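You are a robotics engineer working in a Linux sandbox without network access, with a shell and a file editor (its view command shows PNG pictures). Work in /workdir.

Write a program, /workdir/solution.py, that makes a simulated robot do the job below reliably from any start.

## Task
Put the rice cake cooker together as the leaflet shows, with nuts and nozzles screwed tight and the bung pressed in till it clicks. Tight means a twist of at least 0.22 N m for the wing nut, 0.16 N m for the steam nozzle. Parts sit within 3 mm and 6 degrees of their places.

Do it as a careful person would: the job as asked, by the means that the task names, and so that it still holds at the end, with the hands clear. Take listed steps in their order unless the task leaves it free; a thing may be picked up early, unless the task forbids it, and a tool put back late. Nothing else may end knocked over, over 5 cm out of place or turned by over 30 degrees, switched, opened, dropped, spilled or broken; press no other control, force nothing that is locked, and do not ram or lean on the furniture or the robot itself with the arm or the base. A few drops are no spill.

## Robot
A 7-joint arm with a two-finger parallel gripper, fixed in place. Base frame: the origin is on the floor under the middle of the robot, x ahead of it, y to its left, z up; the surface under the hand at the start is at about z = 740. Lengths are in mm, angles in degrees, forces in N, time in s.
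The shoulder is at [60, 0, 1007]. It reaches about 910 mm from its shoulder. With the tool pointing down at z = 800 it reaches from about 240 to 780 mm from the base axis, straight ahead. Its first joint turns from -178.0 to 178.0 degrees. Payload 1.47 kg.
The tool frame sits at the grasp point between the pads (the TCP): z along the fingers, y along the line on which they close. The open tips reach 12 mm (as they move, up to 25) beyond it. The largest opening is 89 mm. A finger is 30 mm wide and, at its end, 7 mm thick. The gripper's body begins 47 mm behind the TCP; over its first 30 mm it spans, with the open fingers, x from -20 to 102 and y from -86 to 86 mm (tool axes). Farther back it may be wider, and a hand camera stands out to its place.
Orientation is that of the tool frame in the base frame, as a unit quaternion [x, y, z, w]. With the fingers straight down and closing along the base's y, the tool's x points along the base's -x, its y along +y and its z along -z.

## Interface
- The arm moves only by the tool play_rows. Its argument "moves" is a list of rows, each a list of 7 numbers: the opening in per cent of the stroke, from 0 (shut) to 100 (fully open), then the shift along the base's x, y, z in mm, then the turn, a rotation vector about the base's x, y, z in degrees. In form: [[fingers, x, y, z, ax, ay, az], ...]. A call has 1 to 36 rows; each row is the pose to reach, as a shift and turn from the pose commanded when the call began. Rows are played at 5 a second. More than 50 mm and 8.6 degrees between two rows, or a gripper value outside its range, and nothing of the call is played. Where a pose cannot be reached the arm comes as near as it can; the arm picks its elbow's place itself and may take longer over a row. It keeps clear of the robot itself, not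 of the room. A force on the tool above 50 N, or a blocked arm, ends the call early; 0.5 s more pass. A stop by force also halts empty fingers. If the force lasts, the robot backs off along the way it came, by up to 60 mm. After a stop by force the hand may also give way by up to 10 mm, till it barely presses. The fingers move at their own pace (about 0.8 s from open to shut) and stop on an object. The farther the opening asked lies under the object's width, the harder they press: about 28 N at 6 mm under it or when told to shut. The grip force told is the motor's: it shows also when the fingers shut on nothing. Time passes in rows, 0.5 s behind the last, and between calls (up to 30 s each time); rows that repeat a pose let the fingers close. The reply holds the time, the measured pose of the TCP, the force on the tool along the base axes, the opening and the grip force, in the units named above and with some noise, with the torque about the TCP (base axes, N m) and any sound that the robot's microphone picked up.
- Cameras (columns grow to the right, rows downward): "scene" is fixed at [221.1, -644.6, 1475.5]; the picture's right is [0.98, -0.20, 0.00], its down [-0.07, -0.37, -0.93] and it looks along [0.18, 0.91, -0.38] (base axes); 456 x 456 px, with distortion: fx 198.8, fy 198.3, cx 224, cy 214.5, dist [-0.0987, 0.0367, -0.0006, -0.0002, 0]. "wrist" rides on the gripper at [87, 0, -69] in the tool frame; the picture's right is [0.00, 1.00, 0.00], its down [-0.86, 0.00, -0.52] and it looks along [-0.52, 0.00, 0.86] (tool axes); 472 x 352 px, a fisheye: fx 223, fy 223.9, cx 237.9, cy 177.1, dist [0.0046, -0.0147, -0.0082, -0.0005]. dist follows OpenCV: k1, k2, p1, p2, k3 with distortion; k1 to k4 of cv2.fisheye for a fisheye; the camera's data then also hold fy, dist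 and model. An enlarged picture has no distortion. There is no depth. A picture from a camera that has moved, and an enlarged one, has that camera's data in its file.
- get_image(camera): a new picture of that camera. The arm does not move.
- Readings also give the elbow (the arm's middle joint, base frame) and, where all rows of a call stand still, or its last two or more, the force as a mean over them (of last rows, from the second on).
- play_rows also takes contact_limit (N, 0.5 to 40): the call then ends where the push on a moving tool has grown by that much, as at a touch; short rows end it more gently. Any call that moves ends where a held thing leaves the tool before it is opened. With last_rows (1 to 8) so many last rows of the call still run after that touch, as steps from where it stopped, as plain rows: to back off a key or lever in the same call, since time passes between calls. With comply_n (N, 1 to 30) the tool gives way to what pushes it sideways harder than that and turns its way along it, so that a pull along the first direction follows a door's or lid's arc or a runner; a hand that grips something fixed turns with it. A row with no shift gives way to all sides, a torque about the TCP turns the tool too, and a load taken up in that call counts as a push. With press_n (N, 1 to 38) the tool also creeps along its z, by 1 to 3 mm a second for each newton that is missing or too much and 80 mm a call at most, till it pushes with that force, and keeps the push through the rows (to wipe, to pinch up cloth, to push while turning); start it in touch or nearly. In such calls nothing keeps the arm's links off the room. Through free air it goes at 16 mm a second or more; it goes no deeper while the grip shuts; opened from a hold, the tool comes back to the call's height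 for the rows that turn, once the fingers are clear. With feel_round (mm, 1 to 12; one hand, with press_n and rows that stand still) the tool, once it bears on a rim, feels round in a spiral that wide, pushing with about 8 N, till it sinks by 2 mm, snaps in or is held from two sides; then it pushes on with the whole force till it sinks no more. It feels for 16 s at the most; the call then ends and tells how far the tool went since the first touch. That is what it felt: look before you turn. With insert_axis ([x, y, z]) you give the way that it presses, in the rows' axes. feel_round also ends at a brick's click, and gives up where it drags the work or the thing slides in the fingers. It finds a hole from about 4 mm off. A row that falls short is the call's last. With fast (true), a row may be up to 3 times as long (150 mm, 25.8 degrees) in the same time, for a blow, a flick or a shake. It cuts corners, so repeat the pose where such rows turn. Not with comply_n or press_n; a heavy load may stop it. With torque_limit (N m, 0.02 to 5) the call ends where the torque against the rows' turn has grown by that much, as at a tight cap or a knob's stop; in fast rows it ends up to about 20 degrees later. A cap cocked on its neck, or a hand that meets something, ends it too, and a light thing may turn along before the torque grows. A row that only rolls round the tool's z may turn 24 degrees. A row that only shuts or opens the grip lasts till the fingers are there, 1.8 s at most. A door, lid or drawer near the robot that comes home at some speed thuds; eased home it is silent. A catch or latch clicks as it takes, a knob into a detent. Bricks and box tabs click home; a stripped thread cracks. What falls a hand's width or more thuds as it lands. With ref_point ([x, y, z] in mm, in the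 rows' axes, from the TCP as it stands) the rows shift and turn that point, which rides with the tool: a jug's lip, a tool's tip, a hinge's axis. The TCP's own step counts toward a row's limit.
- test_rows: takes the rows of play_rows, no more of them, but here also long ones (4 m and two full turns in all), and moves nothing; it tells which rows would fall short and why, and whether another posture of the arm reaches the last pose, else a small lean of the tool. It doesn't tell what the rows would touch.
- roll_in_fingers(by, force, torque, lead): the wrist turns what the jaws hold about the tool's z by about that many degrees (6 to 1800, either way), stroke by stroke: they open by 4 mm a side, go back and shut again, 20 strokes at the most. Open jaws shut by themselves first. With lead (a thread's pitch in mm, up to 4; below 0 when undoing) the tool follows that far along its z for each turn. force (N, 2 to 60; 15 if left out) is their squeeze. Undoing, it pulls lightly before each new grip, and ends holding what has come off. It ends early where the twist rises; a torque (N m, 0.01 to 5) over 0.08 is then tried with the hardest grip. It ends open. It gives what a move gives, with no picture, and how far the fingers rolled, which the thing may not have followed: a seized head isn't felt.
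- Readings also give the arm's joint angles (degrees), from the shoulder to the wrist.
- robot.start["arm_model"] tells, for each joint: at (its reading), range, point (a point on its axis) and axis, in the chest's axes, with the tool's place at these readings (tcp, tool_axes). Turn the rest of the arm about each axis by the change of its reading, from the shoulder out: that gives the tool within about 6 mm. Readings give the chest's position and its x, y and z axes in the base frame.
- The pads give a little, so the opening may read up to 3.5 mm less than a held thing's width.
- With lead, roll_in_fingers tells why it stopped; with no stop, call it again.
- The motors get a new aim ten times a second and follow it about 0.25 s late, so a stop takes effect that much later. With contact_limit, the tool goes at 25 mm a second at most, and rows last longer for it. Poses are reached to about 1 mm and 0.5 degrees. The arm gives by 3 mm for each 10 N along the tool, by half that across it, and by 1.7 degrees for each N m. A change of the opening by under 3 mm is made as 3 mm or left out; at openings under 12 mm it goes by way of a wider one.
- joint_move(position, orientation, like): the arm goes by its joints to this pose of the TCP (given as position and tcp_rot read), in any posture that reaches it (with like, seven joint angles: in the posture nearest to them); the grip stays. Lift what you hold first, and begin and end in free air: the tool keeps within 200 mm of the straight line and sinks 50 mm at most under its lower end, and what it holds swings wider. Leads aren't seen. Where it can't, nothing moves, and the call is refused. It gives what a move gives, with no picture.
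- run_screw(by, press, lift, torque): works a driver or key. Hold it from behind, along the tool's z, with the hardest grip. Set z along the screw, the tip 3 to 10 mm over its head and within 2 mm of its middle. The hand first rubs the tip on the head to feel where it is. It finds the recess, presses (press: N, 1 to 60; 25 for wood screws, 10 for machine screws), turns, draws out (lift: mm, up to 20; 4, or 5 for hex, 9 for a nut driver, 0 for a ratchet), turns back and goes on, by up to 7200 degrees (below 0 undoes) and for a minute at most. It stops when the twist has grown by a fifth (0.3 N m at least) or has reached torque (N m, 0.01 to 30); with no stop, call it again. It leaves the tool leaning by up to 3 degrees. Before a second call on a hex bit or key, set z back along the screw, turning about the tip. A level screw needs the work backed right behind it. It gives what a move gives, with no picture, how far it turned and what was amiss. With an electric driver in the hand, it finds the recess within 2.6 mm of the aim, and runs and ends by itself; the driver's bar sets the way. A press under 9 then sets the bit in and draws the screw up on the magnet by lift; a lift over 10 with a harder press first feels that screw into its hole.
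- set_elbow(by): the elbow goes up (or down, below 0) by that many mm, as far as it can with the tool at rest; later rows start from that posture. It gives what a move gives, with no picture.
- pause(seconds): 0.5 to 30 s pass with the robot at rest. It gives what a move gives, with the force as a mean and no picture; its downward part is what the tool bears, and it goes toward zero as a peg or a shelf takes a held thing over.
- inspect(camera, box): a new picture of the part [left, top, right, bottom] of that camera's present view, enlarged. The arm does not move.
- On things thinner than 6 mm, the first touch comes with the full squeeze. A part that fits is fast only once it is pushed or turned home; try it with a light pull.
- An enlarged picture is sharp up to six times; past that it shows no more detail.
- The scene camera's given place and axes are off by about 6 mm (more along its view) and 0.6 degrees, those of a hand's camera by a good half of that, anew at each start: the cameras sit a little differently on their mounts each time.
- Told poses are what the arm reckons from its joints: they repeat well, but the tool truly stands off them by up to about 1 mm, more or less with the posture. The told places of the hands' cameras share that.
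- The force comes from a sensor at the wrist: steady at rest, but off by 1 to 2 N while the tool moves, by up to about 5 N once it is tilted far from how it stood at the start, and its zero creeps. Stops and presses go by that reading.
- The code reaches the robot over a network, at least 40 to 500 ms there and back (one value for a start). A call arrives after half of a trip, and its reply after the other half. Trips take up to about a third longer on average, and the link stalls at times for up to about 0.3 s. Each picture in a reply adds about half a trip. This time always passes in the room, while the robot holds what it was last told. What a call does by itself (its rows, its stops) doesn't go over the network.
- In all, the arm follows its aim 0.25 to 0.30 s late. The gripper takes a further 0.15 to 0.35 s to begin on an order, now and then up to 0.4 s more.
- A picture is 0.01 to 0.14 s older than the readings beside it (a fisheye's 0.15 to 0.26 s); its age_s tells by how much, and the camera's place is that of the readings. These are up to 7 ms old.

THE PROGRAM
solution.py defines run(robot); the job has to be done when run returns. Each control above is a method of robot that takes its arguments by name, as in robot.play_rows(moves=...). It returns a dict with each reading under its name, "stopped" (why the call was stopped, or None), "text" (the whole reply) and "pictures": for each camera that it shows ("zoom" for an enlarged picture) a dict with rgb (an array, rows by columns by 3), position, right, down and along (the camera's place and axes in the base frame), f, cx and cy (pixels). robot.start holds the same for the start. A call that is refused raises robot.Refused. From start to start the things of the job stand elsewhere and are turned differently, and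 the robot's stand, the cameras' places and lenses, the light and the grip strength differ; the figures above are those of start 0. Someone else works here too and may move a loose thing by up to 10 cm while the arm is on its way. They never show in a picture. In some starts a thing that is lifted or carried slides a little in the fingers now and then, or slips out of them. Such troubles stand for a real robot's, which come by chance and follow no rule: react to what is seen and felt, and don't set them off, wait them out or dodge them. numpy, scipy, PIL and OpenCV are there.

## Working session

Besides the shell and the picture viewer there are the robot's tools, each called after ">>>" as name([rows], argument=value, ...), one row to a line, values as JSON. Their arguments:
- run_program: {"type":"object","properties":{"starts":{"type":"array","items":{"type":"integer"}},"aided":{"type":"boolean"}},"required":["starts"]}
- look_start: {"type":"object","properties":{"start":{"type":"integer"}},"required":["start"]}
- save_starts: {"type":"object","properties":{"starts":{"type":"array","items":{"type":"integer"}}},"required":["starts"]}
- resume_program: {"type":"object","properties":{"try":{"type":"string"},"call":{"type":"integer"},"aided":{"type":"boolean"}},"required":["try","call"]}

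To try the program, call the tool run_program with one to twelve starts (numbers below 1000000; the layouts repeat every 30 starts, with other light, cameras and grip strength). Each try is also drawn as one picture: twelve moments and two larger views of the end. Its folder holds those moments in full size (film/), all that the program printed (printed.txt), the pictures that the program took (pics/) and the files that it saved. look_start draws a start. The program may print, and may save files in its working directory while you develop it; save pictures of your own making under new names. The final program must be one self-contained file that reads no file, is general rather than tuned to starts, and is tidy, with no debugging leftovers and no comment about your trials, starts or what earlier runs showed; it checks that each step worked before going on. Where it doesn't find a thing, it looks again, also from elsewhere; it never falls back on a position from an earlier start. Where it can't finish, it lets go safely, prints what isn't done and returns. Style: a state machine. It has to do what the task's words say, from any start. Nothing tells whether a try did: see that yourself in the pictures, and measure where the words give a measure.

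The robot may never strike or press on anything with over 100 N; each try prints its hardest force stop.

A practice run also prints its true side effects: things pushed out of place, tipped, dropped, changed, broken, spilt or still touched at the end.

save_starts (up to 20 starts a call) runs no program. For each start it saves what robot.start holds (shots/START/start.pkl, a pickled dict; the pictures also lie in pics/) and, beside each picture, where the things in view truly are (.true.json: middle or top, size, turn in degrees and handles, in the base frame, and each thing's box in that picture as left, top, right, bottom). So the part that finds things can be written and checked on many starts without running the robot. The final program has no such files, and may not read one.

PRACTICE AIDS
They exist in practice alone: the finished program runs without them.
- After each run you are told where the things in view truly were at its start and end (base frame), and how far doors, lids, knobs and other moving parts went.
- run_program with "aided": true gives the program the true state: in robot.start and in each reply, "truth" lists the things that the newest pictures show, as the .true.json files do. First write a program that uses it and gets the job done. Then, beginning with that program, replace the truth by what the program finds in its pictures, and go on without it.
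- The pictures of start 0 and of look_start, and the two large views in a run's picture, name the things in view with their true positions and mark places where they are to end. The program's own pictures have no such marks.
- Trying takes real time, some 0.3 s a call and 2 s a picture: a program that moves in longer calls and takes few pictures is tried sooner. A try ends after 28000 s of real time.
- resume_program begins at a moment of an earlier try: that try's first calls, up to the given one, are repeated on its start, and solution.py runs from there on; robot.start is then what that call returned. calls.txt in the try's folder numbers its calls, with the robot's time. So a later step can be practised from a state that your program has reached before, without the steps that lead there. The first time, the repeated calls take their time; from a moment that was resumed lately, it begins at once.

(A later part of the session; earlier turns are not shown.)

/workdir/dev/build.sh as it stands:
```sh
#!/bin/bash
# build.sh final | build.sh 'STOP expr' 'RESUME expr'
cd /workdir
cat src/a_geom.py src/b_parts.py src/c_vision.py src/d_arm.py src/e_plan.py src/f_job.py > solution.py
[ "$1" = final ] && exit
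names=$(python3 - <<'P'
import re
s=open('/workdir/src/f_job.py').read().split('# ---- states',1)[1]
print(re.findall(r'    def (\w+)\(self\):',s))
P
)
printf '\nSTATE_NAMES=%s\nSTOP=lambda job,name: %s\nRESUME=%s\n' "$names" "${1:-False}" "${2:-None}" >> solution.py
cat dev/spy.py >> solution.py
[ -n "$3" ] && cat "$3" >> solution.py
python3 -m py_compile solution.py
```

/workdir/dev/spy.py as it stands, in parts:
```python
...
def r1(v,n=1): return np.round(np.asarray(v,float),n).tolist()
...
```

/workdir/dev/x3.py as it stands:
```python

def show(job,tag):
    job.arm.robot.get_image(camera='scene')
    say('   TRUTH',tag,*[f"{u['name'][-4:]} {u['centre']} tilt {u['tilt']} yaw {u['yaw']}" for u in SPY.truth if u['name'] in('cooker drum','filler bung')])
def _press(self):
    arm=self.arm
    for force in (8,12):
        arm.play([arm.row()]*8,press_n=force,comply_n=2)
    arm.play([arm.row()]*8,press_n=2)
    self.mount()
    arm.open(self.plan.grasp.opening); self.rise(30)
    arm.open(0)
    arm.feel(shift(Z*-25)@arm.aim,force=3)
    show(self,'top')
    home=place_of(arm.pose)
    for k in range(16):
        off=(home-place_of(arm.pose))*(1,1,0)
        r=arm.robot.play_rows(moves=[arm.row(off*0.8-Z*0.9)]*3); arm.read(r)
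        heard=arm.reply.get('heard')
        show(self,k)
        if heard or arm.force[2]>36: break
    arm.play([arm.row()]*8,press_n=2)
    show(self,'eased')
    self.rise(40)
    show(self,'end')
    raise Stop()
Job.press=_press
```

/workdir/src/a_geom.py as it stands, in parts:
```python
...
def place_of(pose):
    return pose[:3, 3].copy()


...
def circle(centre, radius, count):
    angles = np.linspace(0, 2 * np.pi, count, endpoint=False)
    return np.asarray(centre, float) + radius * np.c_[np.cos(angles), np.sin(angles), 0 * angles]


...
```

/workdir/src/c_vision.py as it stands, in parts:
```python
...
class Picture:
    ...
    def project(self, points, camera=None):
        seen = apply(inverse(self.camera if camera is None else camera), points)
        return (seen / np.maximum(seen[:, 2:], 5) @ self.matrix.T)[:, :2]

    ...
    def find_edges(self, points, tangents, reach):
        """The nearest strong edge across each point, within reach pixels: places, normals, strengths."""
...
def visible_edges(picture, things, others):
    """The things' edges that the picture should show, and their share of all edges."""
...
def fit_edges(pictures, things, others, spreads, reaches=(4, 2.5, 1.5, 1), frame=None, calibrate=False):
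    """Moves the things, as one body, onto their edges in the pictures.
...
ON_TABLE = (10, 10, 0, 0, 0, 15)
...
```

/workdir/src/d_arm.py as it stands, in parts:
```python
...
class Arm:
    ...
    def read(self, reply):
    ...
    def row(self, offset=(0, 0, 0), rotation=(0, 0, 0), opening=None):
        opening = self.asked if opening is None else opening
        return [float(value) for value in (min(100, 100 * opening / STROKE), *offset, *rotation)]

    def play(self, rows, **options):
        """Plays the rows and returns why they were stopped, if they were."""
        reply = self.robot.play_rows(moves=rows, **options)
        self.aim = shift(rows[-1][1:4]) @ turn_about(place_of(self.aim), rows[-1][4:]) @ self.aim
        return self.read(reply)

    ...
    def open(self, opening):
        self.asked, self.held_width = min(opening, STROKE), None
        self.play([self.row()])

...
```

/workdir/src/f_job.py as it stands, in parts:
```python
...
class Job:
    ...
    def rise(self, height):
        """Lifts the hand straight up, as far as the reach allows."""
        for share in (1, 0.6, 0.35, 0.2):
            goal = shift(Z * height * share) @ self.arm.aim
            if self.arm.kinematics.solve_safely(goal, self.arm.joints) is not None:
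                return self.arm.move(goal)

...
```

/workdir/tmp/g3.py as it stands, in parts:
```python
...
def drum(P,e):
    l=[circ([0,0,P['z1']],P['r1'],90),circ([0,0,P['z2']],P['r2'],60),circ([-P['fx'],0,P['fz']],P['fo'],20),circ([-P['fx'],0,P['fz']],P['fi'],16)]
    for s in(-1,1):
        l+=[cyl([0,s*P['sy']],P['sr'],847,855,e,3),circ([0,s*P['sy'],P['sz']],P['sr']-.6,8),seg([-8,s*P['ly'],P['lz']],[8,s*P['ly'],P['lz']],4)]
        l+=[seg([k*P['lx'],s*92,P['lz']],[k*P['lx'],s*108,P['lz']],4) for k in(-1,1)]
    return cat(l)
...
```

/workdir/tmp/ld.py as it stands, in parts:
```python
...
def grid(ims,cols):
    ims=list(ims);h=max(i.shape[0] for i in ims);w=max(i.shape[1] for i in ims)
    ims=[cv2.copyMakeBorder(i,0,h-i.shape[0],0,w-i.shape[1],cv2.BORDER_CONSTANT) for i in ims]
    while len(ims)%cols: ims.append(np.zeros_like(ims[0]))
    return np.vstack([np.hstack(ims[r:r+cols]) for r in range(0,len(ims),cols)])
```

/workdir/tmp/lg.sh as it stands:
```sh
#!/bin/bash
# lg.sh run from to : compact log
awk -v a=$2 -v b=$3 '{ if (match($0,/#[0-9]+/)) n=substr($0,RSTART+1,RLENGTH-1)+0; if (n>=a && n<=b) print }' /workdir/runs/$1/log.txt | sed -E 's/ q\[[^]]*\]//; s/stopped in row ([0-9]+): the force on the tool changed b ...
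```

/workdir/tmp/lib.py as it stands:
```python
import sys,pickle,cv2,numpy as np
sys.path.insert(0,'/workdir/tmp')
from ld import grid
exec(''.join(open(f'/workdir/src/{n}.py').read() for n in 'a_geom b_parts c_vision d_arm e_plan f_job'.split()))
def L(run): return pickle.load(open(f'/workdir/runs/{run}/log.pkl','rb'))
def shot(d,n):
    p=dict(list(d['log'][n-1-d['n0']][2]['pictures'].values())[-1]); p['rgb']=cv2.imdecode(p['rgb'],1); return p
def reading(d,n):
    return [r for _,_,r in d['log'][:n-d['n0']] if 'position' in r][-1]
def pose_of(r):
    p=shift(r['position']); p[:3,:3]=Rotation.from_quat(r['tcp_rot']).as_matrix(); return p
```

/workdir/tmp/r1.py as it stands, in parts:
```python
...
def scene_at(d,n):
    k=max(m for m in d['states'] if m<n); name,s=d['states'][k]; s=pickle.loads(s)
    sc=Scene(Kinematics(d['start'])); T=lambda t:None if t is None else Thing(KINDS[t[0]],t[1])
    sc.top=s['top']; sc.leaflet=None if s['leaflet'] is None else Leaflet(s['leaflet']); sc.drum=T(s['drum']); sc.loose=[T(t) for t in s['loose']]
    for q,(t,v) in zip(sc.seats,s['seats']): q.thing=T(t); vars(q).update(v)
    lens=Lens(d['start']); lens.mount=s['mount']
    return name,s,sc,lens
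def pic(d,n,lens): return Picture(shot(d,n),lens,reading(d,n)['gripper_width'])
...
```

```bash
cd /workdir; sed -i 's/range(16)/range(26)/; s/off\*0.8-Z\*0.9)\]\*3/off-Z*1.2)]*2/' dev/x3.py; sed -i 's/^    arm.play(\[arm.row()\]\*8,press_n=2)\n    show(self,.eased.)//' dev/x3.py; python3 - <<'P'
s=open('/workdir/dev/x3.py').read()
s=s.replace("""    arm.play([arm.row()]*8,press_n=2)
    show(self,'eased')
    self.rise(40)
""","""    arm.play([arm.row(Z*k) for k in range(3,36,3)])
""").replace("r=arm.robot.play_rows(moves=[arm.row(off-Z*1.2)]*2); arm.read(r)","arm.play([arm.row(off-Z*1.2)]*2)")
open('/workdir/dev/x3.py','w').write(s)
P
dev/build.sh "job.troubles>=4" "('039_start39',551)" dev/x3.py
```

```text
(no output)
```

>>> resume_program(try="039_start39", call=551, aided=true)

```text
start 39: the program ran to its end; ended at 1252 s after 40 calls; force stops 0; side effects: none; picture: runs/042_start39/film.png
truly, at the start (base frame, mm): cooker drum middle [310.0, 464.0, 800.0], turned 137.0 degrees; splash plate middle [566.0, 395.0, 786.0], turned -43.0 degrees; sealing ring middle [455.0, 228.0, 744.0], turned -150.0 degrees; cooker lid middle [173.0, 779.0, 755.0], turned -148.0 degrees; bamboo tube middle [-68.0, 685.0, 795.0], turned 36.0 degrees; bamboo tube middle [26.0, 611.0, 795.0], turned -99.0 degrees; bamboo tube middle [180.0, 567.0, 795.0], turned -138.0 degrees; wing nut middle [26.0, 528.0, 748.0], turned -9.0 degrees; wing nut middle [120.0, 601.0, 748.0], turned 13.0 degrees; steam nozzle middle [53.0, 456.0, 751.0], turned 167.0 degrees; steam nozzle middle [193.0, 351.0, 751.0], turned 80.0 degrees; steam nozzle middle [122.0, 406.0, 751.0], turned 91.0 degrees; filler bung middle [622.0, 173.0, 755.0], turned -96.0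 degrees
truly, at the end (base frame, mm): cooker drum middle [310.0, 461.0, 800.0], turned 133.0 degrees; cooker lid middle [307.0, 463.0, 863.0], turned 133.0 degrees; bamboo tube middle [-68.0, 685.0, 795.0], turned 36.0 degrees; bamboo tube middle [26.0, 611.0, 795.0], turned -99.0 degrees; bamboo tube middle [180.0, 567.0, 795.0], turned -138.0 degrees; wing nut middle [381.0, 531.0, 863.0], turned -146.0 degrees; wing nut middle [235.0, 394.0, 863.0], turned -163.0 degrees; steam nozzle middle [341.0, 426.0, 891.0], turned -47.0 degrees; steam nozzle middle [273.0, 499.0, 891.0], turned -24.0 degrees; steam nozzle middle [307.0, 463.0, 891.0], turned -24.0 degrees; filler bung middle [384.0, 381.0, 843.0], turned 20.0 degrees; cooker leaflet middle [792.0, 484.0, 873.0], turned -49.0 degrees
```

```bash
cd /workdir; tmp/lg.sh 042_start39 574 630 170
```

```text
 #574 t1240.0 play 2 [0,-0.1,-0.2,-1.2,0,0,0] p[383.2,381.2,887.4] w0.0 F[-1.9,-2.2,16.1] M0.0 
 TRUTH 7 drum [310,461,800] tilt 0 yaw 133.0 bung [384,381,848] tilt 1 yaw 20.0
 #576 t1241.3 play 2 [0,-0.2,-0.4,-1.2,0,0,0] p[383.4,381.3,887.1] w0.0 F[-3,-2,17.5] M0.01 
 TRUTH 8 drum [310,461,800] tilt 0 yaw 133.0 bung [384,381,848] tilt 1 yaw 20.0
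 #578 t1242.6 play 2 [0,-0.4,-0.5,-1.2,0,0,0] p[383.2,381.2,886.9] w0.0 F[-2,-2.4,19] M0.0 
 TRUTH 9 drum [310,461,800] tilt 0 yaw 133.0 bung [384,381,848] tilt 1 yaw 20.0
 #580 t1243.9 play 2 [0,-0.2,-0.4,-1.2,0,0,0] p[383.4,381.2,886.6] w0.0 F[-2.8,-1.8,20.5] M0.0 
 TRUTH 10 drum [310,461,800] tilt 0 yaw 133.0 bung [384,381,848] tilt 1 yaw 20.0
 #582 t1245.2 play 2 [0,-0.4,-0.4,-1.2,0,0,0] p[383.1,380.9,886.3] w0.0 F[-2.6,-1.2,21.6] M0.0 
 TRUTH 11 drum [310,461,800] tilt 0 yaw 133.0 bung [384,381,847] tilt 0 yaw 20.0
 #584 t1246.4 play 2 [0,-0.1,-0.1,-1.2,0,0,0] p[383,381,886.1] w0.0 F[-2.1,-2,23.2] M-0.01 
 TRUTH 12 drum [310,461,800] tilt 0 yaw 133.0 bung [384,381,847] tilt 0 yaw 20.0
 #586 t1247.7 play 2 [0,0,-0.2,-1.2,0,0,0] p[383.4,380.9,885.9] w0.0 F[-2.8,-2.1,25] M0.01 
 TRUTH 13 drum [310,461,800] tilt 0 yaw 133.0 bung [385,381,847] tilt 0 yaw 20.0
 #588 t1249.0 play 2 [0,-0.4,-0.1,-1.2,0,0,0] p[383,380.7,881.9] w0.0 F[-1.6,-1.7,20.5] M0.0 {'heard': 'snap'}
 TRUTH 14 drum [310,461,800] tilt 0 yaw 133.0 bung [384,381,843] tilt 0 yaw 20.0
 #590 t1252.0 play 11 [0,0,0,33,0,0,0] p[380.8,377.3,903.4] w0.0 F[-0.6,-0.7,0.5] M-0.01 
 TRUTH end drum [310,461,800] tilt 0 yaw 133.0 bung [384,381,843] tilt 0 yaw 20.0
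```

```bash
cd /workdir; grep -E "FIT|TROUBLE|SEATED" runs/039_start30/log.txt | grep -v "spr[1-9]" | awk '{print $1,$2,$3,$4,$6,$7,$8,$9}' | uniq | head -60; cat tmp/u6.py
```

```text
FIT #30 drumx1 6pic share 0.94 hits 1613
FIT #30 drumx1 6pic share 0.63 hits 1086
FIT #55 drumx2 2pic share 0.72 hits 370
SEATED #55 splash plate off [-0.3, 0.2, 1.2]
FIT #70 drumx2 1pic share 0.47 hits 119
FIT #83 drumx3 2pic share 0.69 hits 403
SEATED #83 sealing ring off [0.0, 0.1, -0.0]
FIT #109 drumx4 2pic share 0.59 hits 377
SEATED #109 lid 0.81 [0.2, 0.0, 1.0] tilt
FIT #187 drumx4 2pic share 0.57 hits 364
FIT #187 drumx4 2pic share 0.33 hits 213
FIT #187 drumx4 2pic share 0.20 hits 126
FIT #187 drumx4 2pic share 0.20 hits 121
FIT #187 drumx4 2pic share 0.16 hits 99
FIT #187 drumx4 2pic share 0.14 hits 90
FIT #187 drumx4 2pic share 0.15 hits 101
FIT #222 drumx4 1pic share 0.42 hits 168
FIT #266 drumx5 2pic share 0.57 hits 387
FIT #266 drumx5 2pic share 0.34 hits 234
FIT #266 drumx5 2pic share 0.22 hits 151
FIT #266 drumx5 2pic share 0.20 hits 134
FIT #266 drumx5 2pic share 0.14 hits 94
FIT #266 drumx5 2pic share 0.17 hits 112
FIT #266 drumx5 2pic share 0.16 hits 113
FIT #308 drumx5 1pic share 0.29 hits 114
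!! TROUBLE carry the is not where it
FIT #346 drumx5 7pic share 0.84 hits 2363
FIT #346 drumx5 7pic share 0.43 hits 1205
FIT #372 drumx5 1pic share 0.29 hits 115
!! TROUBLE carry the is not where it
FIT #408 drumx5 6pic share 0.83 hits 1923
FIT #408 drumx5 6pic share 0.48 hits 1107
FIT #425 drumx5 1pic share 0.28 hits 111
!! TROUBLE carry the is not where it
FIT #463 drumx5 7pic share 0.84 hits 2349
FIT #463 drumx5 7pic share 0.43 hits 1215
FIT #496 drumx5 1pic share 0.28 hits 113
!! TROUBLE carry the is not where it
__name__='x'
exec(open('/workdir/tmp/r1.py').read())
class J(Job):
    def __init__(s): pass
for run in sys.argv[1:]:
  d=L(run); ks=sorted(d['states'])
  for k,k2 in zip(ks,ks[1:]+[len(d['log'])+d['n0']]):
    if d['states'][k][0]!='check': continue
    name,s,sc,lens=scene_at(d,k+1)
    ns=[n for n in range(k+1,k2+1) if d['log'][n-1-d['n0']][0]=='inspect']
    seat=sc.seats[s['seat']]
    if seat.kind not in LAID_ON or not ns: continue
    j=J(); j.scene=sc; j.seat=seat; j.held=None; j.calibrated=True
    P=[pic(d,n,lens) for n in ns]; t0=time.time(); sh=j.fit_turned_cooker(P)
    tr=d['log'][ns[-1]-1-d['n0']][2]['truth']; u=[u for u in tr if u['name']=='cooker drum'][0]
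    a,seen=fit_seated(P,seat.thing,sc.things([seat.thing,sc.drum]))
    print(run[4:],ns[-1],seat.kind.name[-5:],'%.2f'%sh,np.round(apply(sc.drum.pose,[-3.2,0,60])-u['centre'],1)[:2],'%.1f'%wrap(sc.drum.yaw-u['yaw']),'%.1fs'%(time.time()-t0),'| seated %.2f'%a,np.round(place_of(seen.pose)-place_of(seat.thing.pose),1),np.round(rotation_between(seen.pose,seat.thing.pose),1),'tilt %.1f'%seen.tilt,terr(seat.thing,tr)[:20])
```

```bash
cd /workdir; cat > tmp/v1.py <<'P'
__name__='x'
exec(open('/workdir/tmp/r1.py').read())
ims=[]
def ov(p,things,others,size=460):
    im=p.rgb[...,::-1].copy(); e,_=visible_edges(p,things,others)
    scale=p.matrix[0,0]/np.linalg.norm(e[:,:3].mean(0)-place_of(p.camera))
    f,nr,st=p.find_edges(e[:,:3],e[:,3:],max(2,scale)); u=p.project(e[:,:3]); miss=np.abs(((u-f)*nr).sum(1))/scale
    im=cv2.resize(im,None,fx=2,fy=2)
    for a,s,m in zip(u,st,miss): cv2.circle(im,tuple(np.int32(np.round(2*a))),2,(0,255,0) if s>4 and m<0.6 else (0,255,255) if s>4 else (0,0,255),-1)
    print(im.shape,scale,np.percentile(st,[10,30,50,70,90]).round(1))
    return cv2.resize(im,(size,size),interpolation=cv2.INTER_AREA)
for a in sys.argv[1:]:
    run,n=a.split(':'); n=int(n); d=L(run); name,s,sc,lens=scene_at(d,n+1 if n in d['states'] else n); p=pic(d,n,lens)
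    fit_edges([p],sc.cooker,[],ON_TABLE,(4,2.5,1.5,1),sc.drum.pose.copy())
    ims.append(ov(p,sc.cooker,[],640))
cv2.imwrite('/workdir/tmp/a.png',grid(ims,2))
P
python3 tmp/v1.py 039_start30:308 039_start30:266
```

```text
(944, 944, 3) 0.5730226287563311 [ 4.  14.9 25.3 37.6 63.4]
(944, 944, 3) 1.441901811169354 [ 2.9 20.8 34.1 44.2 54.8]
```

View /workdir/tmp/a.png

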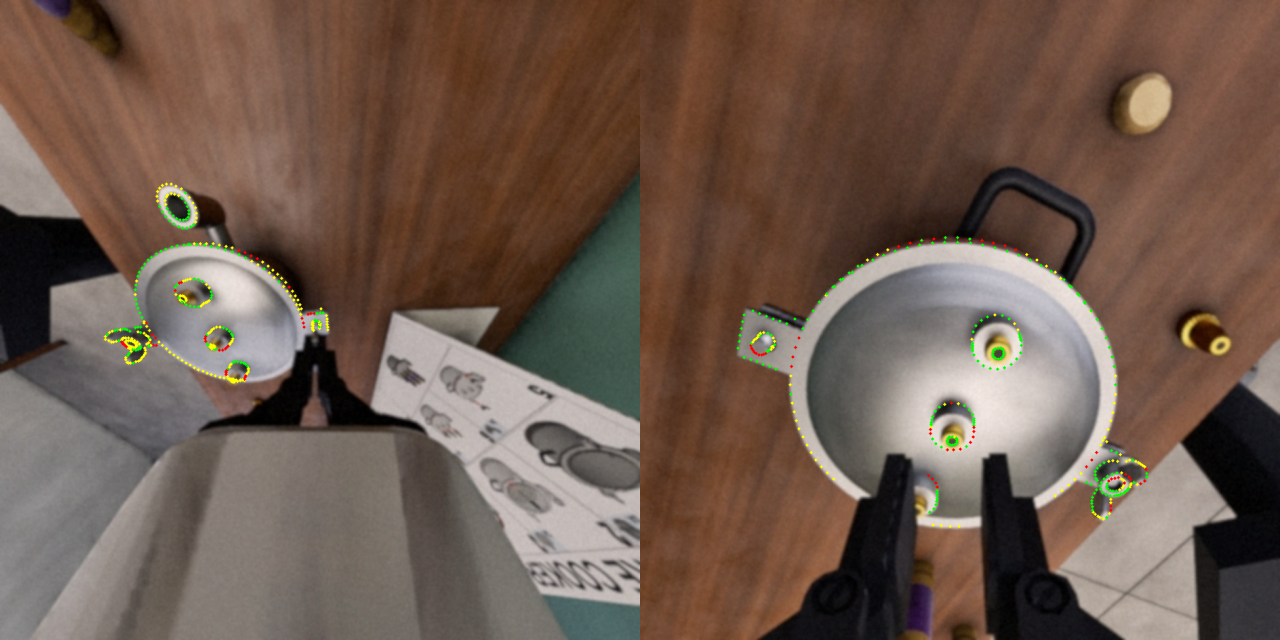

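```bash
cd /workdir; python3 - <<'P'
__name__='x'
exec(open('/workdir/tmp/r1.py').read())
seen=set()
for run in ('039_start30','039_start31'):
  d=L(run)
  for n,(nm,kw,r) in enumerate(d['log'],1):
    if nm=='inspect':
        b=kw['box']; p=r['pictures']['zoom']; st=d['states'][max(m for m in d['states'] if m<n)][0]
        key=((b[2]-b[0])//15,st)
        if key in seen or b[2]-b[0]<130: continue
        seen.add(key); print(run[-2:],n,st,b,b[2]-b[0],round(p['f']),round(p['cx']),round(p['cy']),d['start']['pictures']['wrist']['f'])
P
```

```text
30 4 survey [86, 8, 386, 308] 300 211 241 282 223.0
30 21 survey [118, 57, 356, 294] 238 352 238 240 223.0
30 24 survey [115, 26, 360, 271] 245 310 237 303 223.0
30 30 survey [134, 53, 339, 259] 205 420 240 291 223.0
30 34 pick [141, 56, 335, 250] 194 451 236 301 223.0
30 37 pick [117, 53, 360, 295] 243 340 234 244 223.0
30 44 insert [155, 104, 320, 269] 165 572 237 207 223.0
30 52 check [114, 26, 359, 271] 245 310 240 303 223.0
30 59 pick [52, 34, 273, 256] 221 282 420 325 223.0
30 62 pick [6, 26, 284, 303] 278 110 236 236 223.0
30 70 carry [35, 10, 297, 271] 262 167 357 357 223.0
30 72 insert [14, 68, 251, 304] 237 110 236 236 223.0
30 90 pick [85, 40, 385, 340] 300 218 244 204 223.0
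30 98 insert [105, 67, 385, 347] 280 235 217 166 223.0
30 117 pick [161, 87, 313, 239] 152 627 239 283 223.0
30 160 pick [172, 145, 302, 274] 130 735 239 115 223.0
30 195 pick [166, 115, 309, 258] 143 678 237 203 223.0
30 222 carry [205, 7, 450, 252] 245 175 97 375 223.0
30 350 look_closer [169, 105, 306, 242] 137 717 237 249 223.0
31 41 pick [135, 33, 339, 237] 204 401 238 343 223.0
31 44 pick [109, 21, 367, 280] 258 283 236 297 223.0
31 66 pick [48, 35, 276, 263] 228 268 418 315 223.0
31 112 pick [90, 0, 384, 294] 294 208 238 305 223.0
31 122 insert [91, 27, 391, 327] 300 229 228 236 223.0
31 300 carry [207, 45, 436, 274] 229 262 41 288 223.0
31 567 carry [103, 0, 384, 280] 281 224 220 321 223.0
31 632 carry [147, 22, 330, 205] 183 441 234 406 223.0
31 634 insert [169, 143, 307, 281] 138 681 235 113 223.0
31 642 check [156, 61, 320, 225] 164 552 236 339 223.0
31 645 check [155, 61, 321, 227] 166 545 236 336 223.0
31 659 carry [151, 57, 324, 230] 173 516 237 334 223.0
31 672 check [146, 63, 329, 246] 183 490 237 300 223.0
```

```bash
cd /workdir; python3 - <<'P'
import re,collections,numpy as np
for s in range(30,42):
    st=None; D=collections.defaultdict(dict)
    for l in open(f'runs/039_start{s}/log.txt'):
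        m=re.match(r'== #(\d+) \S+ (\w+)',l)
        if m: st=m[2]
        m=re.search(r'FIT #(\d+) drumx(\d+) .* share (\S+) hits',l)
        if m:
            D[st][m[1]]=float(m[3]) if st=='survey' else max(float(m[3]),D[st].get(m[1],0))
        m=re.search(r'(SEATED|REC) #(\d+) ([a-z ]+) (\d\.\d+)',l)
        if m: D[m[1]+m[3][-4:]][m[2]]=float(m[4])
    print(s,' '.join(f'{k}:{min(v.values()):.2f}' for k,v in sorted(D.items())))
P
```

```text
30 REC nut:0.20 REClate:0.70 REClid:0.67 RECring:0.57 RECzzle:0.89 SEATEDlate:0.62 SEATEDlid:0.81 SEATEDring:0.85 carry:0.28 check:0.57 survey:0.43
31 REC nut:0.79 RECbung:0.96 REClate:0.86 REClid:0.76 RECring:0.88 RECtube:0.86 RECzzle:0.94 SEATEDlate:0.73 SEATEDlid:0.87 SEATEDring:0.89 SEATEDtube:0.90 carry:0.46 check:0.49 survey:0.59
32 REC nut:0.84 RECbung:0.91 REClate:0.77 REClid:0.70 RECring:0.73 RECtube:0.90 RECzzle:0.87 SEATEDlate:0.65 SEATEDlid:0.76 SEATEDring:0.88 SEATEDtube:0.89 carry:0.42 check:0.62 survey:0.52
33 REC nut:0.80 RECbung:0.95 REClate:0.89 REClid:0.80 RECring:0.73 RECtube:0.88 RECzzle:0.92 SEATEDlate:0.72 SEATEDlid:0.84 SEATEDring:0.92 SEATEDtube:0.89 carry:0.50 check:0.59 survey:0.58
34 REC nut:0.85 RECbung:0.93 REClate:0.85 REClid:0.56 RECring:0.83 RECtube:0.91 RECzzle:0.93 SEATEDlate:0.80 SEATEDlid:0.87 SEATEDring:0.92 SEATEDtube:0.89 carry:0.50 check:0.66 survey:0.67
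35 REC nut:0.76 RECbung:0.95 REClate:0.85 REClid:0.79 RECring:0.68 RECtube:0.90 RECzzle:0.87 SEATEDlate:0.76 SEATEDlid:0.83 SEATEDring:0.85 SEATEDtube:0.93 carry:0.49 check:0.55 survey:0.67
36 REC nut:0.80 RECbung:0.97 REClate:0.91 REClid:0.82 RECring:0.78 RECtube:0.91 RECzzle:0.92 SEATEDlate:0.77 SEATEDlid:0.85 SEATEDring:0.95 SEATEDtube:0.89 carry:0.55 check:0.65 survey:0.62
37 REC nut:0.82 RECbung:0.95 REClate:0.80 REClid:0.56 RECring:0.70 RECtube:0.89 RECzzle:0.92 SEATEDlate:0.81 SEATEDlid:0.85 SEATEDring:0.90 SEATEDtube:0.90 carry:0.42 check:0.53 survey:0.58
38 REC nut:0.76 RECbung:0.96 REClate:0.88 REClid:0.73 RECring:0.80 RECtube:0.90 RECzzle:0.89 SEATEDlate:0.69 SEATEDlid:0.86 SEATEDring:0.89 SEATEDtube:0.90 carry:0.52 check:0.65 survey:0.56
39 REC nut:0.80 RECbung:0.99 REClate:0.89 REClid:0.82 RECring:0.78 RECzzle:0.93 SEATEDlate:0.81 SEATEDlid:0.80 SEATEDring:0.86 carry:0.49 check:0.61 survey:0.58
40 REC nut:0.80 REClate:0.88 REClid:0.68 RECring:0.88 SEATEDlate:0.77 SEATEDlid:0.81 SEATEDring:0.85 carry:0.50 check:0.44 survey:0.40
41 REC nut:0.77 RECbung:0.95 REClate:0.90 REClid:0.64 RECring:0.75 RECtube:0.82 RECzzle:0.90 SEATEDlate:0.75 SEATEDlid:0.86 SEATEDring:0.87 SEATEDtube:0.83 carry:0.37 check:0.60 survey:0.50
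```

```bash
cd /workdir; cat tmp/dr.py | head -30; python3 tmp/dr.py $(ls runs | grep -E "^03[0-59]_") 2>&1 | cut -c1-200 | tail -50
```

```text
import sys,pickle,numpy as np
# drops: where the tool was and where the thing came to rest
for run in sys.argv[1:]:
    d=pickle.load(open(f'/workdir/runs/{run}/log.pkl','rb')); log=d['log']
    for n,(nm,kw,r) in enumerate(log):
        if 'left the tool' in (r.get('stopped') or ''):
            k=max(m for m in d['states'] if m<=n+d['n0']); name,s=d['states'][k]; s=pickle.loads(s)
            kind=s['plan'][1]['kind']; prev=[x for _,_,x in log[:n] if 'position' in x][-1]
            seen=[]
            for _,_,x in log[n+1:n+45]:
                for u in x.get('truth',[]):
                    if kind.split()[-1] in u['name']:
                        e=(tuple(int(c) for c in u['centre']),u['tilt'])
                        if e not in seen and np.hypot(u['centre'][0]-r['position'][0],u['centre'][1]-r['position'][1])<260: seen.append(e)
            print(run[4:],f'#{n+1+d["n0"]}',name,kind,nm[:4],'from',np.int32(prev['position']),'at',np.int32(r['position']),'dt %.1f'%(r['time']-prev['time']),r['stopped'][:16],seen[:4])
Traceback (most recent call last):
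  File "/workdir/tmp/dr.py", line 6, in <module>
    if 'left the tool' in (r.get('stopped') or ''):
                           ^^^^^
AttributeError: 'str' object has no attribute 'get'
```

```bash
cd /workdir; for r in $(ls runs | grep -E "^03[3-59]_"); do python3 tmp/dr.py $r 2>/dev/null | cut -c1-210; done; grep -h "TROUBLE" runs/03[3459]_*/log.txt | sed -E 's/[0-9]+ mm/N mm/' | sort | uniq -c | sort -rn
```

```text
start3 #739 transfer steam nozzle join from [467 132 855] at [534 117 845] dt 1.5 the held thing l []
start0 #125 pick steam nozzle play from [452 283 804] at [443 269 854] dt 1.6 stopped in row 4 [((421, 254, 751), 102), ((390, 335, 751), 101), ((339, 382, 751), 102)]
start0 #520 carry steam nozzle join from [702 161 867] at [531 396 986] dt 2.5 the held thing l [((421, 254, 751), 102), ((759, 464, 751), 102), ((498, 408, 891), 0)]
start18 #49 carry splash plate join from [ 572 -216  918] at [ 571 -216  989] dt 1.5 the held thing l [((549, -222, 786), 0)]
start18 #370 pick wing nut play from [556 236 787] at [557 237 838] dt 1.3 stopped in row 4 []
start3 #213 pick wing nut play from [294 633 794] at [294 634 849] dt 1.7 stopped in row 4 [((294, 634, 751), 0), ((294, 634, 752), 0)]
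start3 #371 carry steam nozzle join from [507 111 937] at [508 111 938] dt 0.7 the held thing l [((340, 259, 751), 101), ((530, 29, 751), 102), ((529, 29, 751), 102), ((529, 29, 787), 102)]
start5 #146 carry wing nut join from [-24 611 920] at [ 99 558 945] dt 1.4 the held thing l [((2, 705, 748), 90)]
start5 #397 transfer steam nozzle join from [165 533 852] at [195 631 847] dt 2.9 the held thing l [((113, 472, 751), 101), ((164, 576, 751), 102), ((164, 576, 751), 101), ((164, 575, 786), 101)]
start31 #163 pick wing nut play from [ 463 -211  767] at [ 464 -211  770] dt 2.8 stopped in row 2 [((471, -213, 748), 90)]
start31 #224 transfer wing nut play from [ 456 -202  790] at [ 456 -202  765] dt 2.4 stopped in row 1 [((440, -195, 751), 0)]
start32 #122 transfer wing nut play from [610 191 799] at [622 237 823] dt 2.5 stopped in row 1 [((612, 248, 748), 90)]
start32 #242 transfer wing nut play from [378 458 976] at [507 291 859] dt 4.0 stopped in row 1 [((660, 260, 747), 118)]
start32 #461 carry steam nozzle play from [470 304 801] at [455 352 869] dt 1.7 stopped in row 5 [((500, 359, 751), 102)]
start33 #364 transfer steam nozzle play from [560 240 900] at [607 220 851] dt 1.7 stopped in row 5 [((640, 138, 751), 102), ((462, 388, 891), 0)]
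start33 #489 transfer steam nozzle play from [191 616 801] at [191 617 807] dt 0.8 stopped in row 1 [((194, 663, 751), 102), ((194, 663, 751), 101), ((194, 663, 783), 101), ((223, 608, 783), 101)]
start34 #215 pick wing nut play from [ 429 -103  767] at [ 432 -102  772] dt 2.8 stopped in row 2 [((424, -106, 748), 90)]
start38 #184 pick wing nut play from [281 567 767] at [281 569 770] dt 2.6 stopped in row 2 [((283, 561, 748), 90), ((346, 339, 864), 0)]
start38 #256 carry wing nut play from [-78 652 808] at [240 640 917] dt 3.7 stopped in row 1 [((194, 653, 751), 0), ((195, 653, 752), 0)]
start40 #324 carry wing nut play from [-11 670 808] at [ 84 665 859] dt 2.2 stopped in row 5 [((79, 693, 751), 180)]
start41 #125 transfer wing nut play from [647  30 796] at [647  30 794] dt 0.7 stopped in row 1 [((664, 36, 751), 0), ((570, 108, 748), 90)]
start41 #238 pick wing nut play from [658  89 767] at [658  89 770] dt 2.5 stopped in row 2 [((667, 92, 748), 90)]
start41 #305 transfer wing nut play from [651  62 791] at [652  62 765] dt 2.9 stopped in row 1 [((640, 62, 751), 0)]
     10 !! TROUBLE transfer the part slipped out of the fingers
      8 !! TROUBLE carry the part slipped out of the fingers
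      7 !! TROUBLE pick the fingers closed to N mm, not to 40 mm
      6 !! TROUBLE insert the bamboo tube does not go onto its seat
      5 !! TROUBLE pick the fingers closed to N mm
      4 !! TROUBLE press the bung did not click
      4 !! TROUBLE choose no wing nut was found
      4 !! TROUBLE carry the cooker is not where it was
      3 !! TROUBLE survey the cooker's edges are not where they should be
      3 !! TROUBLE pick the part slipped out of the fingers
      3 !! TROUBLE pick the fingers closed to N mm, not to 39 mm
      3 !! TROUBLE choose there is no way to take the steam nozzle
      2 !! TROUBLE pick the wing nut is not where it was
      2 !! TROUBLE pick the steam nozzle looks different from each side
      2 !! TROUBLE pick the fingers closed to N mm, not to 22 mm
      2 !! TROUBLE check the cooker's edges are not where they should be
      1 !! TROUBLE reseat the fingers met something on the way down
      1 !! TROUBLE recover the arm was stopped: it fell short
      1 !! TROUBLE pick the steam nozzle is not where it was
      1 !! TROUBLE pick the fingers met something on the way down
      1 !! TROUBLE insert the wing nut does not go onto its seat
```

```bash
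cd /workdir; python3 - <<'P'
import re
for s in range(30,42):
    L=open(f'runs/039_start{s}/log.txt').read().split('\n')
    for i,l in enumerate(L):
        m=re.match(r'== #(\d+) \S+ pick seat wing nut wing nut tilt (9\d|11\d|180) .* lean (\d+) (.*)',l)
        if m:
            j=i+1
            while not L[j].startswith('=='): j+=1
            rec=[x for x in L[i:j] if 'REC' in x]; sh=[x for x in L[i:j] if re.search(r'play 2 \[0.0, 0.0, 0.0, 0.0|play 2 \[\d+\.\d, 0.0, 0.0, 0.0',x)]
            k=j+1
            while k<len(L) and not L[k].startswith('=='): k+=1
            print(s,m[1],'tilt',m[2],'lean',m[3],rec[-1].split('moved')[1].split('err')[1] if rec else '',[re.search(r'w([\d.]+)',x)[1] for x in sh],L[j-1][:60] if 'TROUBLE' in L[j-1] else '',L[k-1][:60] if 'TROUBLE' in L[k-1] else '')
P
```

```text
30 187 tilt 90 lean 12 [0.6, -0.5, 0.5] yaw0.7 tilt 90/90 ['40.0', '40.0']  
30 266 tilt 119 lean 12 [-0.3, -0.4, 0.8] yaw1.6 tilt 92/90 []  
30 271 tilt 92 lean 12 [-0.5, -0.6, 0.5] yaw-0.6 tilt 90/90 ['40.0', '40.0']  
31 133 tilt 90 lean 36 [0.4, 0.4, 0.5] yaw-0.2 tilt 90/90 ['39.9']  
31 152 tilt 90 lean 12 [0.4, -0.4, 0.5] yaw3.7 tilt 90/90 ['32.7'] !! TROUBLE pick the fingers closed to 33 mm 
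31 206 tilt 90 lean 0 [0.7, 0.3, 0.5] yaw4.1 tilt 93/90 ['38.9', '38.9']  !! TROUBLE transfer the part slipped out of the fingers
31 263 tilt 90 lean 0 [-0.4, 1.1, 0.5] yaw-0.1 tilt 90/90 ['39.9', '39.6']  
32 108 tilt 90 lean 12 [-0.2, 0.4, 0.5] yaw2.4 tilt 90/90 ['40.0', '40.0']  !! TROUBLE transfer the part slipped out of the fingers
32 158 tilt 90 lean 0 [0.0, 0.4, 0.5] yaw1.1 tilt 90/90 ['38.9', '38.9']  
32 226 tilt 90 lean 12 [-0.6, 0.2, 0.5] yaw-2.3 tilt 90/90 ['40.0', '40.0']  !! TROUBLE transfer the part slipped out of the fingers
32 275 tilt 119 lean 0 [-0.3, 0.7, 0.3] yaw-0.2 tilt 119/118 ['40.0']  
32 292 tilt 119 lean 12 [0.6, 0.4, 0.3] yaw0.9 tilt 119/118 ['40.0', '40.0']  
33 155 tilt 90 lean 0 [0.2, -0.7, 0.8] yaw-1.3 tilt 91/90 ['39.6', '39.6']  
34 114 tilt 90 lean 12 [0.4, 0.7, 0.5] yaw-0.3 tilt 90/90 ['40.0', '40.0']  
34 185 tilt 90 lean 12 [-0.1, 0.4, 0.8] yaw-0.3 tilt 93/90 ['40.0']  
34 204 tilt 90 lean 12 [0.4, 0.2, 0.8] yaw-2.5 tilt 90/90 ['28.5'] !! TROUBLE pick the fingers closed to 28 mm 
34 258 tilt 90 lean 0 [-0.2, 0.2, 0.8] yaw-3.5 tilt 93/90 ['38.8', '38.8']  
35 108 tilt 90 lean 12 [0.2, -0.4, 0.5] yaw3.5 tilt 90/90 ['39.5', '39.5']  
35 176 tilt 90 lean 12 [-0.3, -1.0, 0.5] yaw0.0 tilt 90/90 ['40.0', '40.0']  
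36 109 tilt 90 lean 12 [0.8, -0.1, 0.5] yaw-3.4 tilt 90/90 ['39.6', '39.6']  
36 178 tilt 90 lean 12 [0.0, 0.7, 0.5] yaw-0.5 tilt 90/90 ['40.0']  
36 198 tilt 90 lean 12 [0.2, 0.7, 0.5] yaw-1.9 tilt 90/90 ['32.8'] !! TROUBLE pick the fingers closed to 33 mm 
36 247 tilt 90 lean 0 [0.4, 0.6, 0.5] yaw-2.1 tilt 92/90 ['38.8', '38.8']  
37 108 tilt 90 lean 12 [-0.2, 1.1, 0.5] yaw-0.8 tilt 90/90 ['40.2', '40.2']  
37 178 tilt 90 lean 12 [0.9, 0.4, 0.5] yaw-0.3 tilt 90/90 ['40.2', '40.2']  
38 155 tilt 90 lean 12 [0.3, -0.2, 0.5] yaw-0.5 tilt 90/90 ['40.0']  
38 173 tilt 90 lean 12 [0.5, 0.1, 0.5] yaw-2.5 tilt 90/90 ['32.5'] !! TROUBLE pick the fingers closed to 32 mm 
38 220 tilt 90 lean 0 [0.4, 0.1, 0.5] yaw-4.8 tilt 93/90 ['38.8', '38.8']  
39 112 tilt 90 lean 12 [0.2, -0.7, 0.8] yaw-1.6 tilt 91/90 ['40.0', '40.0']  
39 184 tilt 90 lean 12 [-0.8, 0.5, 0.8] yaw-0.9 tilt 88/90 ['33.5']  
39 203 tilt 90 lean 12 [-0.3, -0.2, 0.5] yaw-4.1 tilt 92/90 []  
39 207 tilt 92 lean 0 [-0.8, 1.3, 0.5] yaw0.6 tilt 92/90 ['39.2']  
39 224 tilt 92 lean 0 [-1.3, -1.1, 0.5] yaw-4.0 tilt 93/90 ['38.9', '38.9']  
40 290 tilt 90 lean 12 [-0.3, 0.4, 0.5] yaw0.9 tilt 90/90 ['39.9', '39.9']  
41 109 tilt 90 lean 12 [-0.3, -0.6, 0.5] yaw0.9 tilt 90/90 ['40.1', '40.1']  !! TROUBLE transfer the part slipped out of the fingers
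41 209 tilt 90 lean 0 [0.1, -0.6, 0.5] yaw-1.0 tilt 90/90 ['39.6']  
41 227 tilt 90 lean 12 [-0.3, -0.7, 0.5] yaw2.9 tilt 90/90 ['32.4'] !! TROUBLE pick the fingers closed to 32 mm 
41 271 tilt 90 lean 0 [-0.7, -0.2, 0.8] yaw1.5 tilt 90/90 ['39.1']  
41 289 tilt 90 lean 0 [-0.2, -1.0, 0.5] yaw2.4 tilt 91/90 ['38.9', '38.9']  !! TROUBLE transfer the part slipped out of the fingers
```

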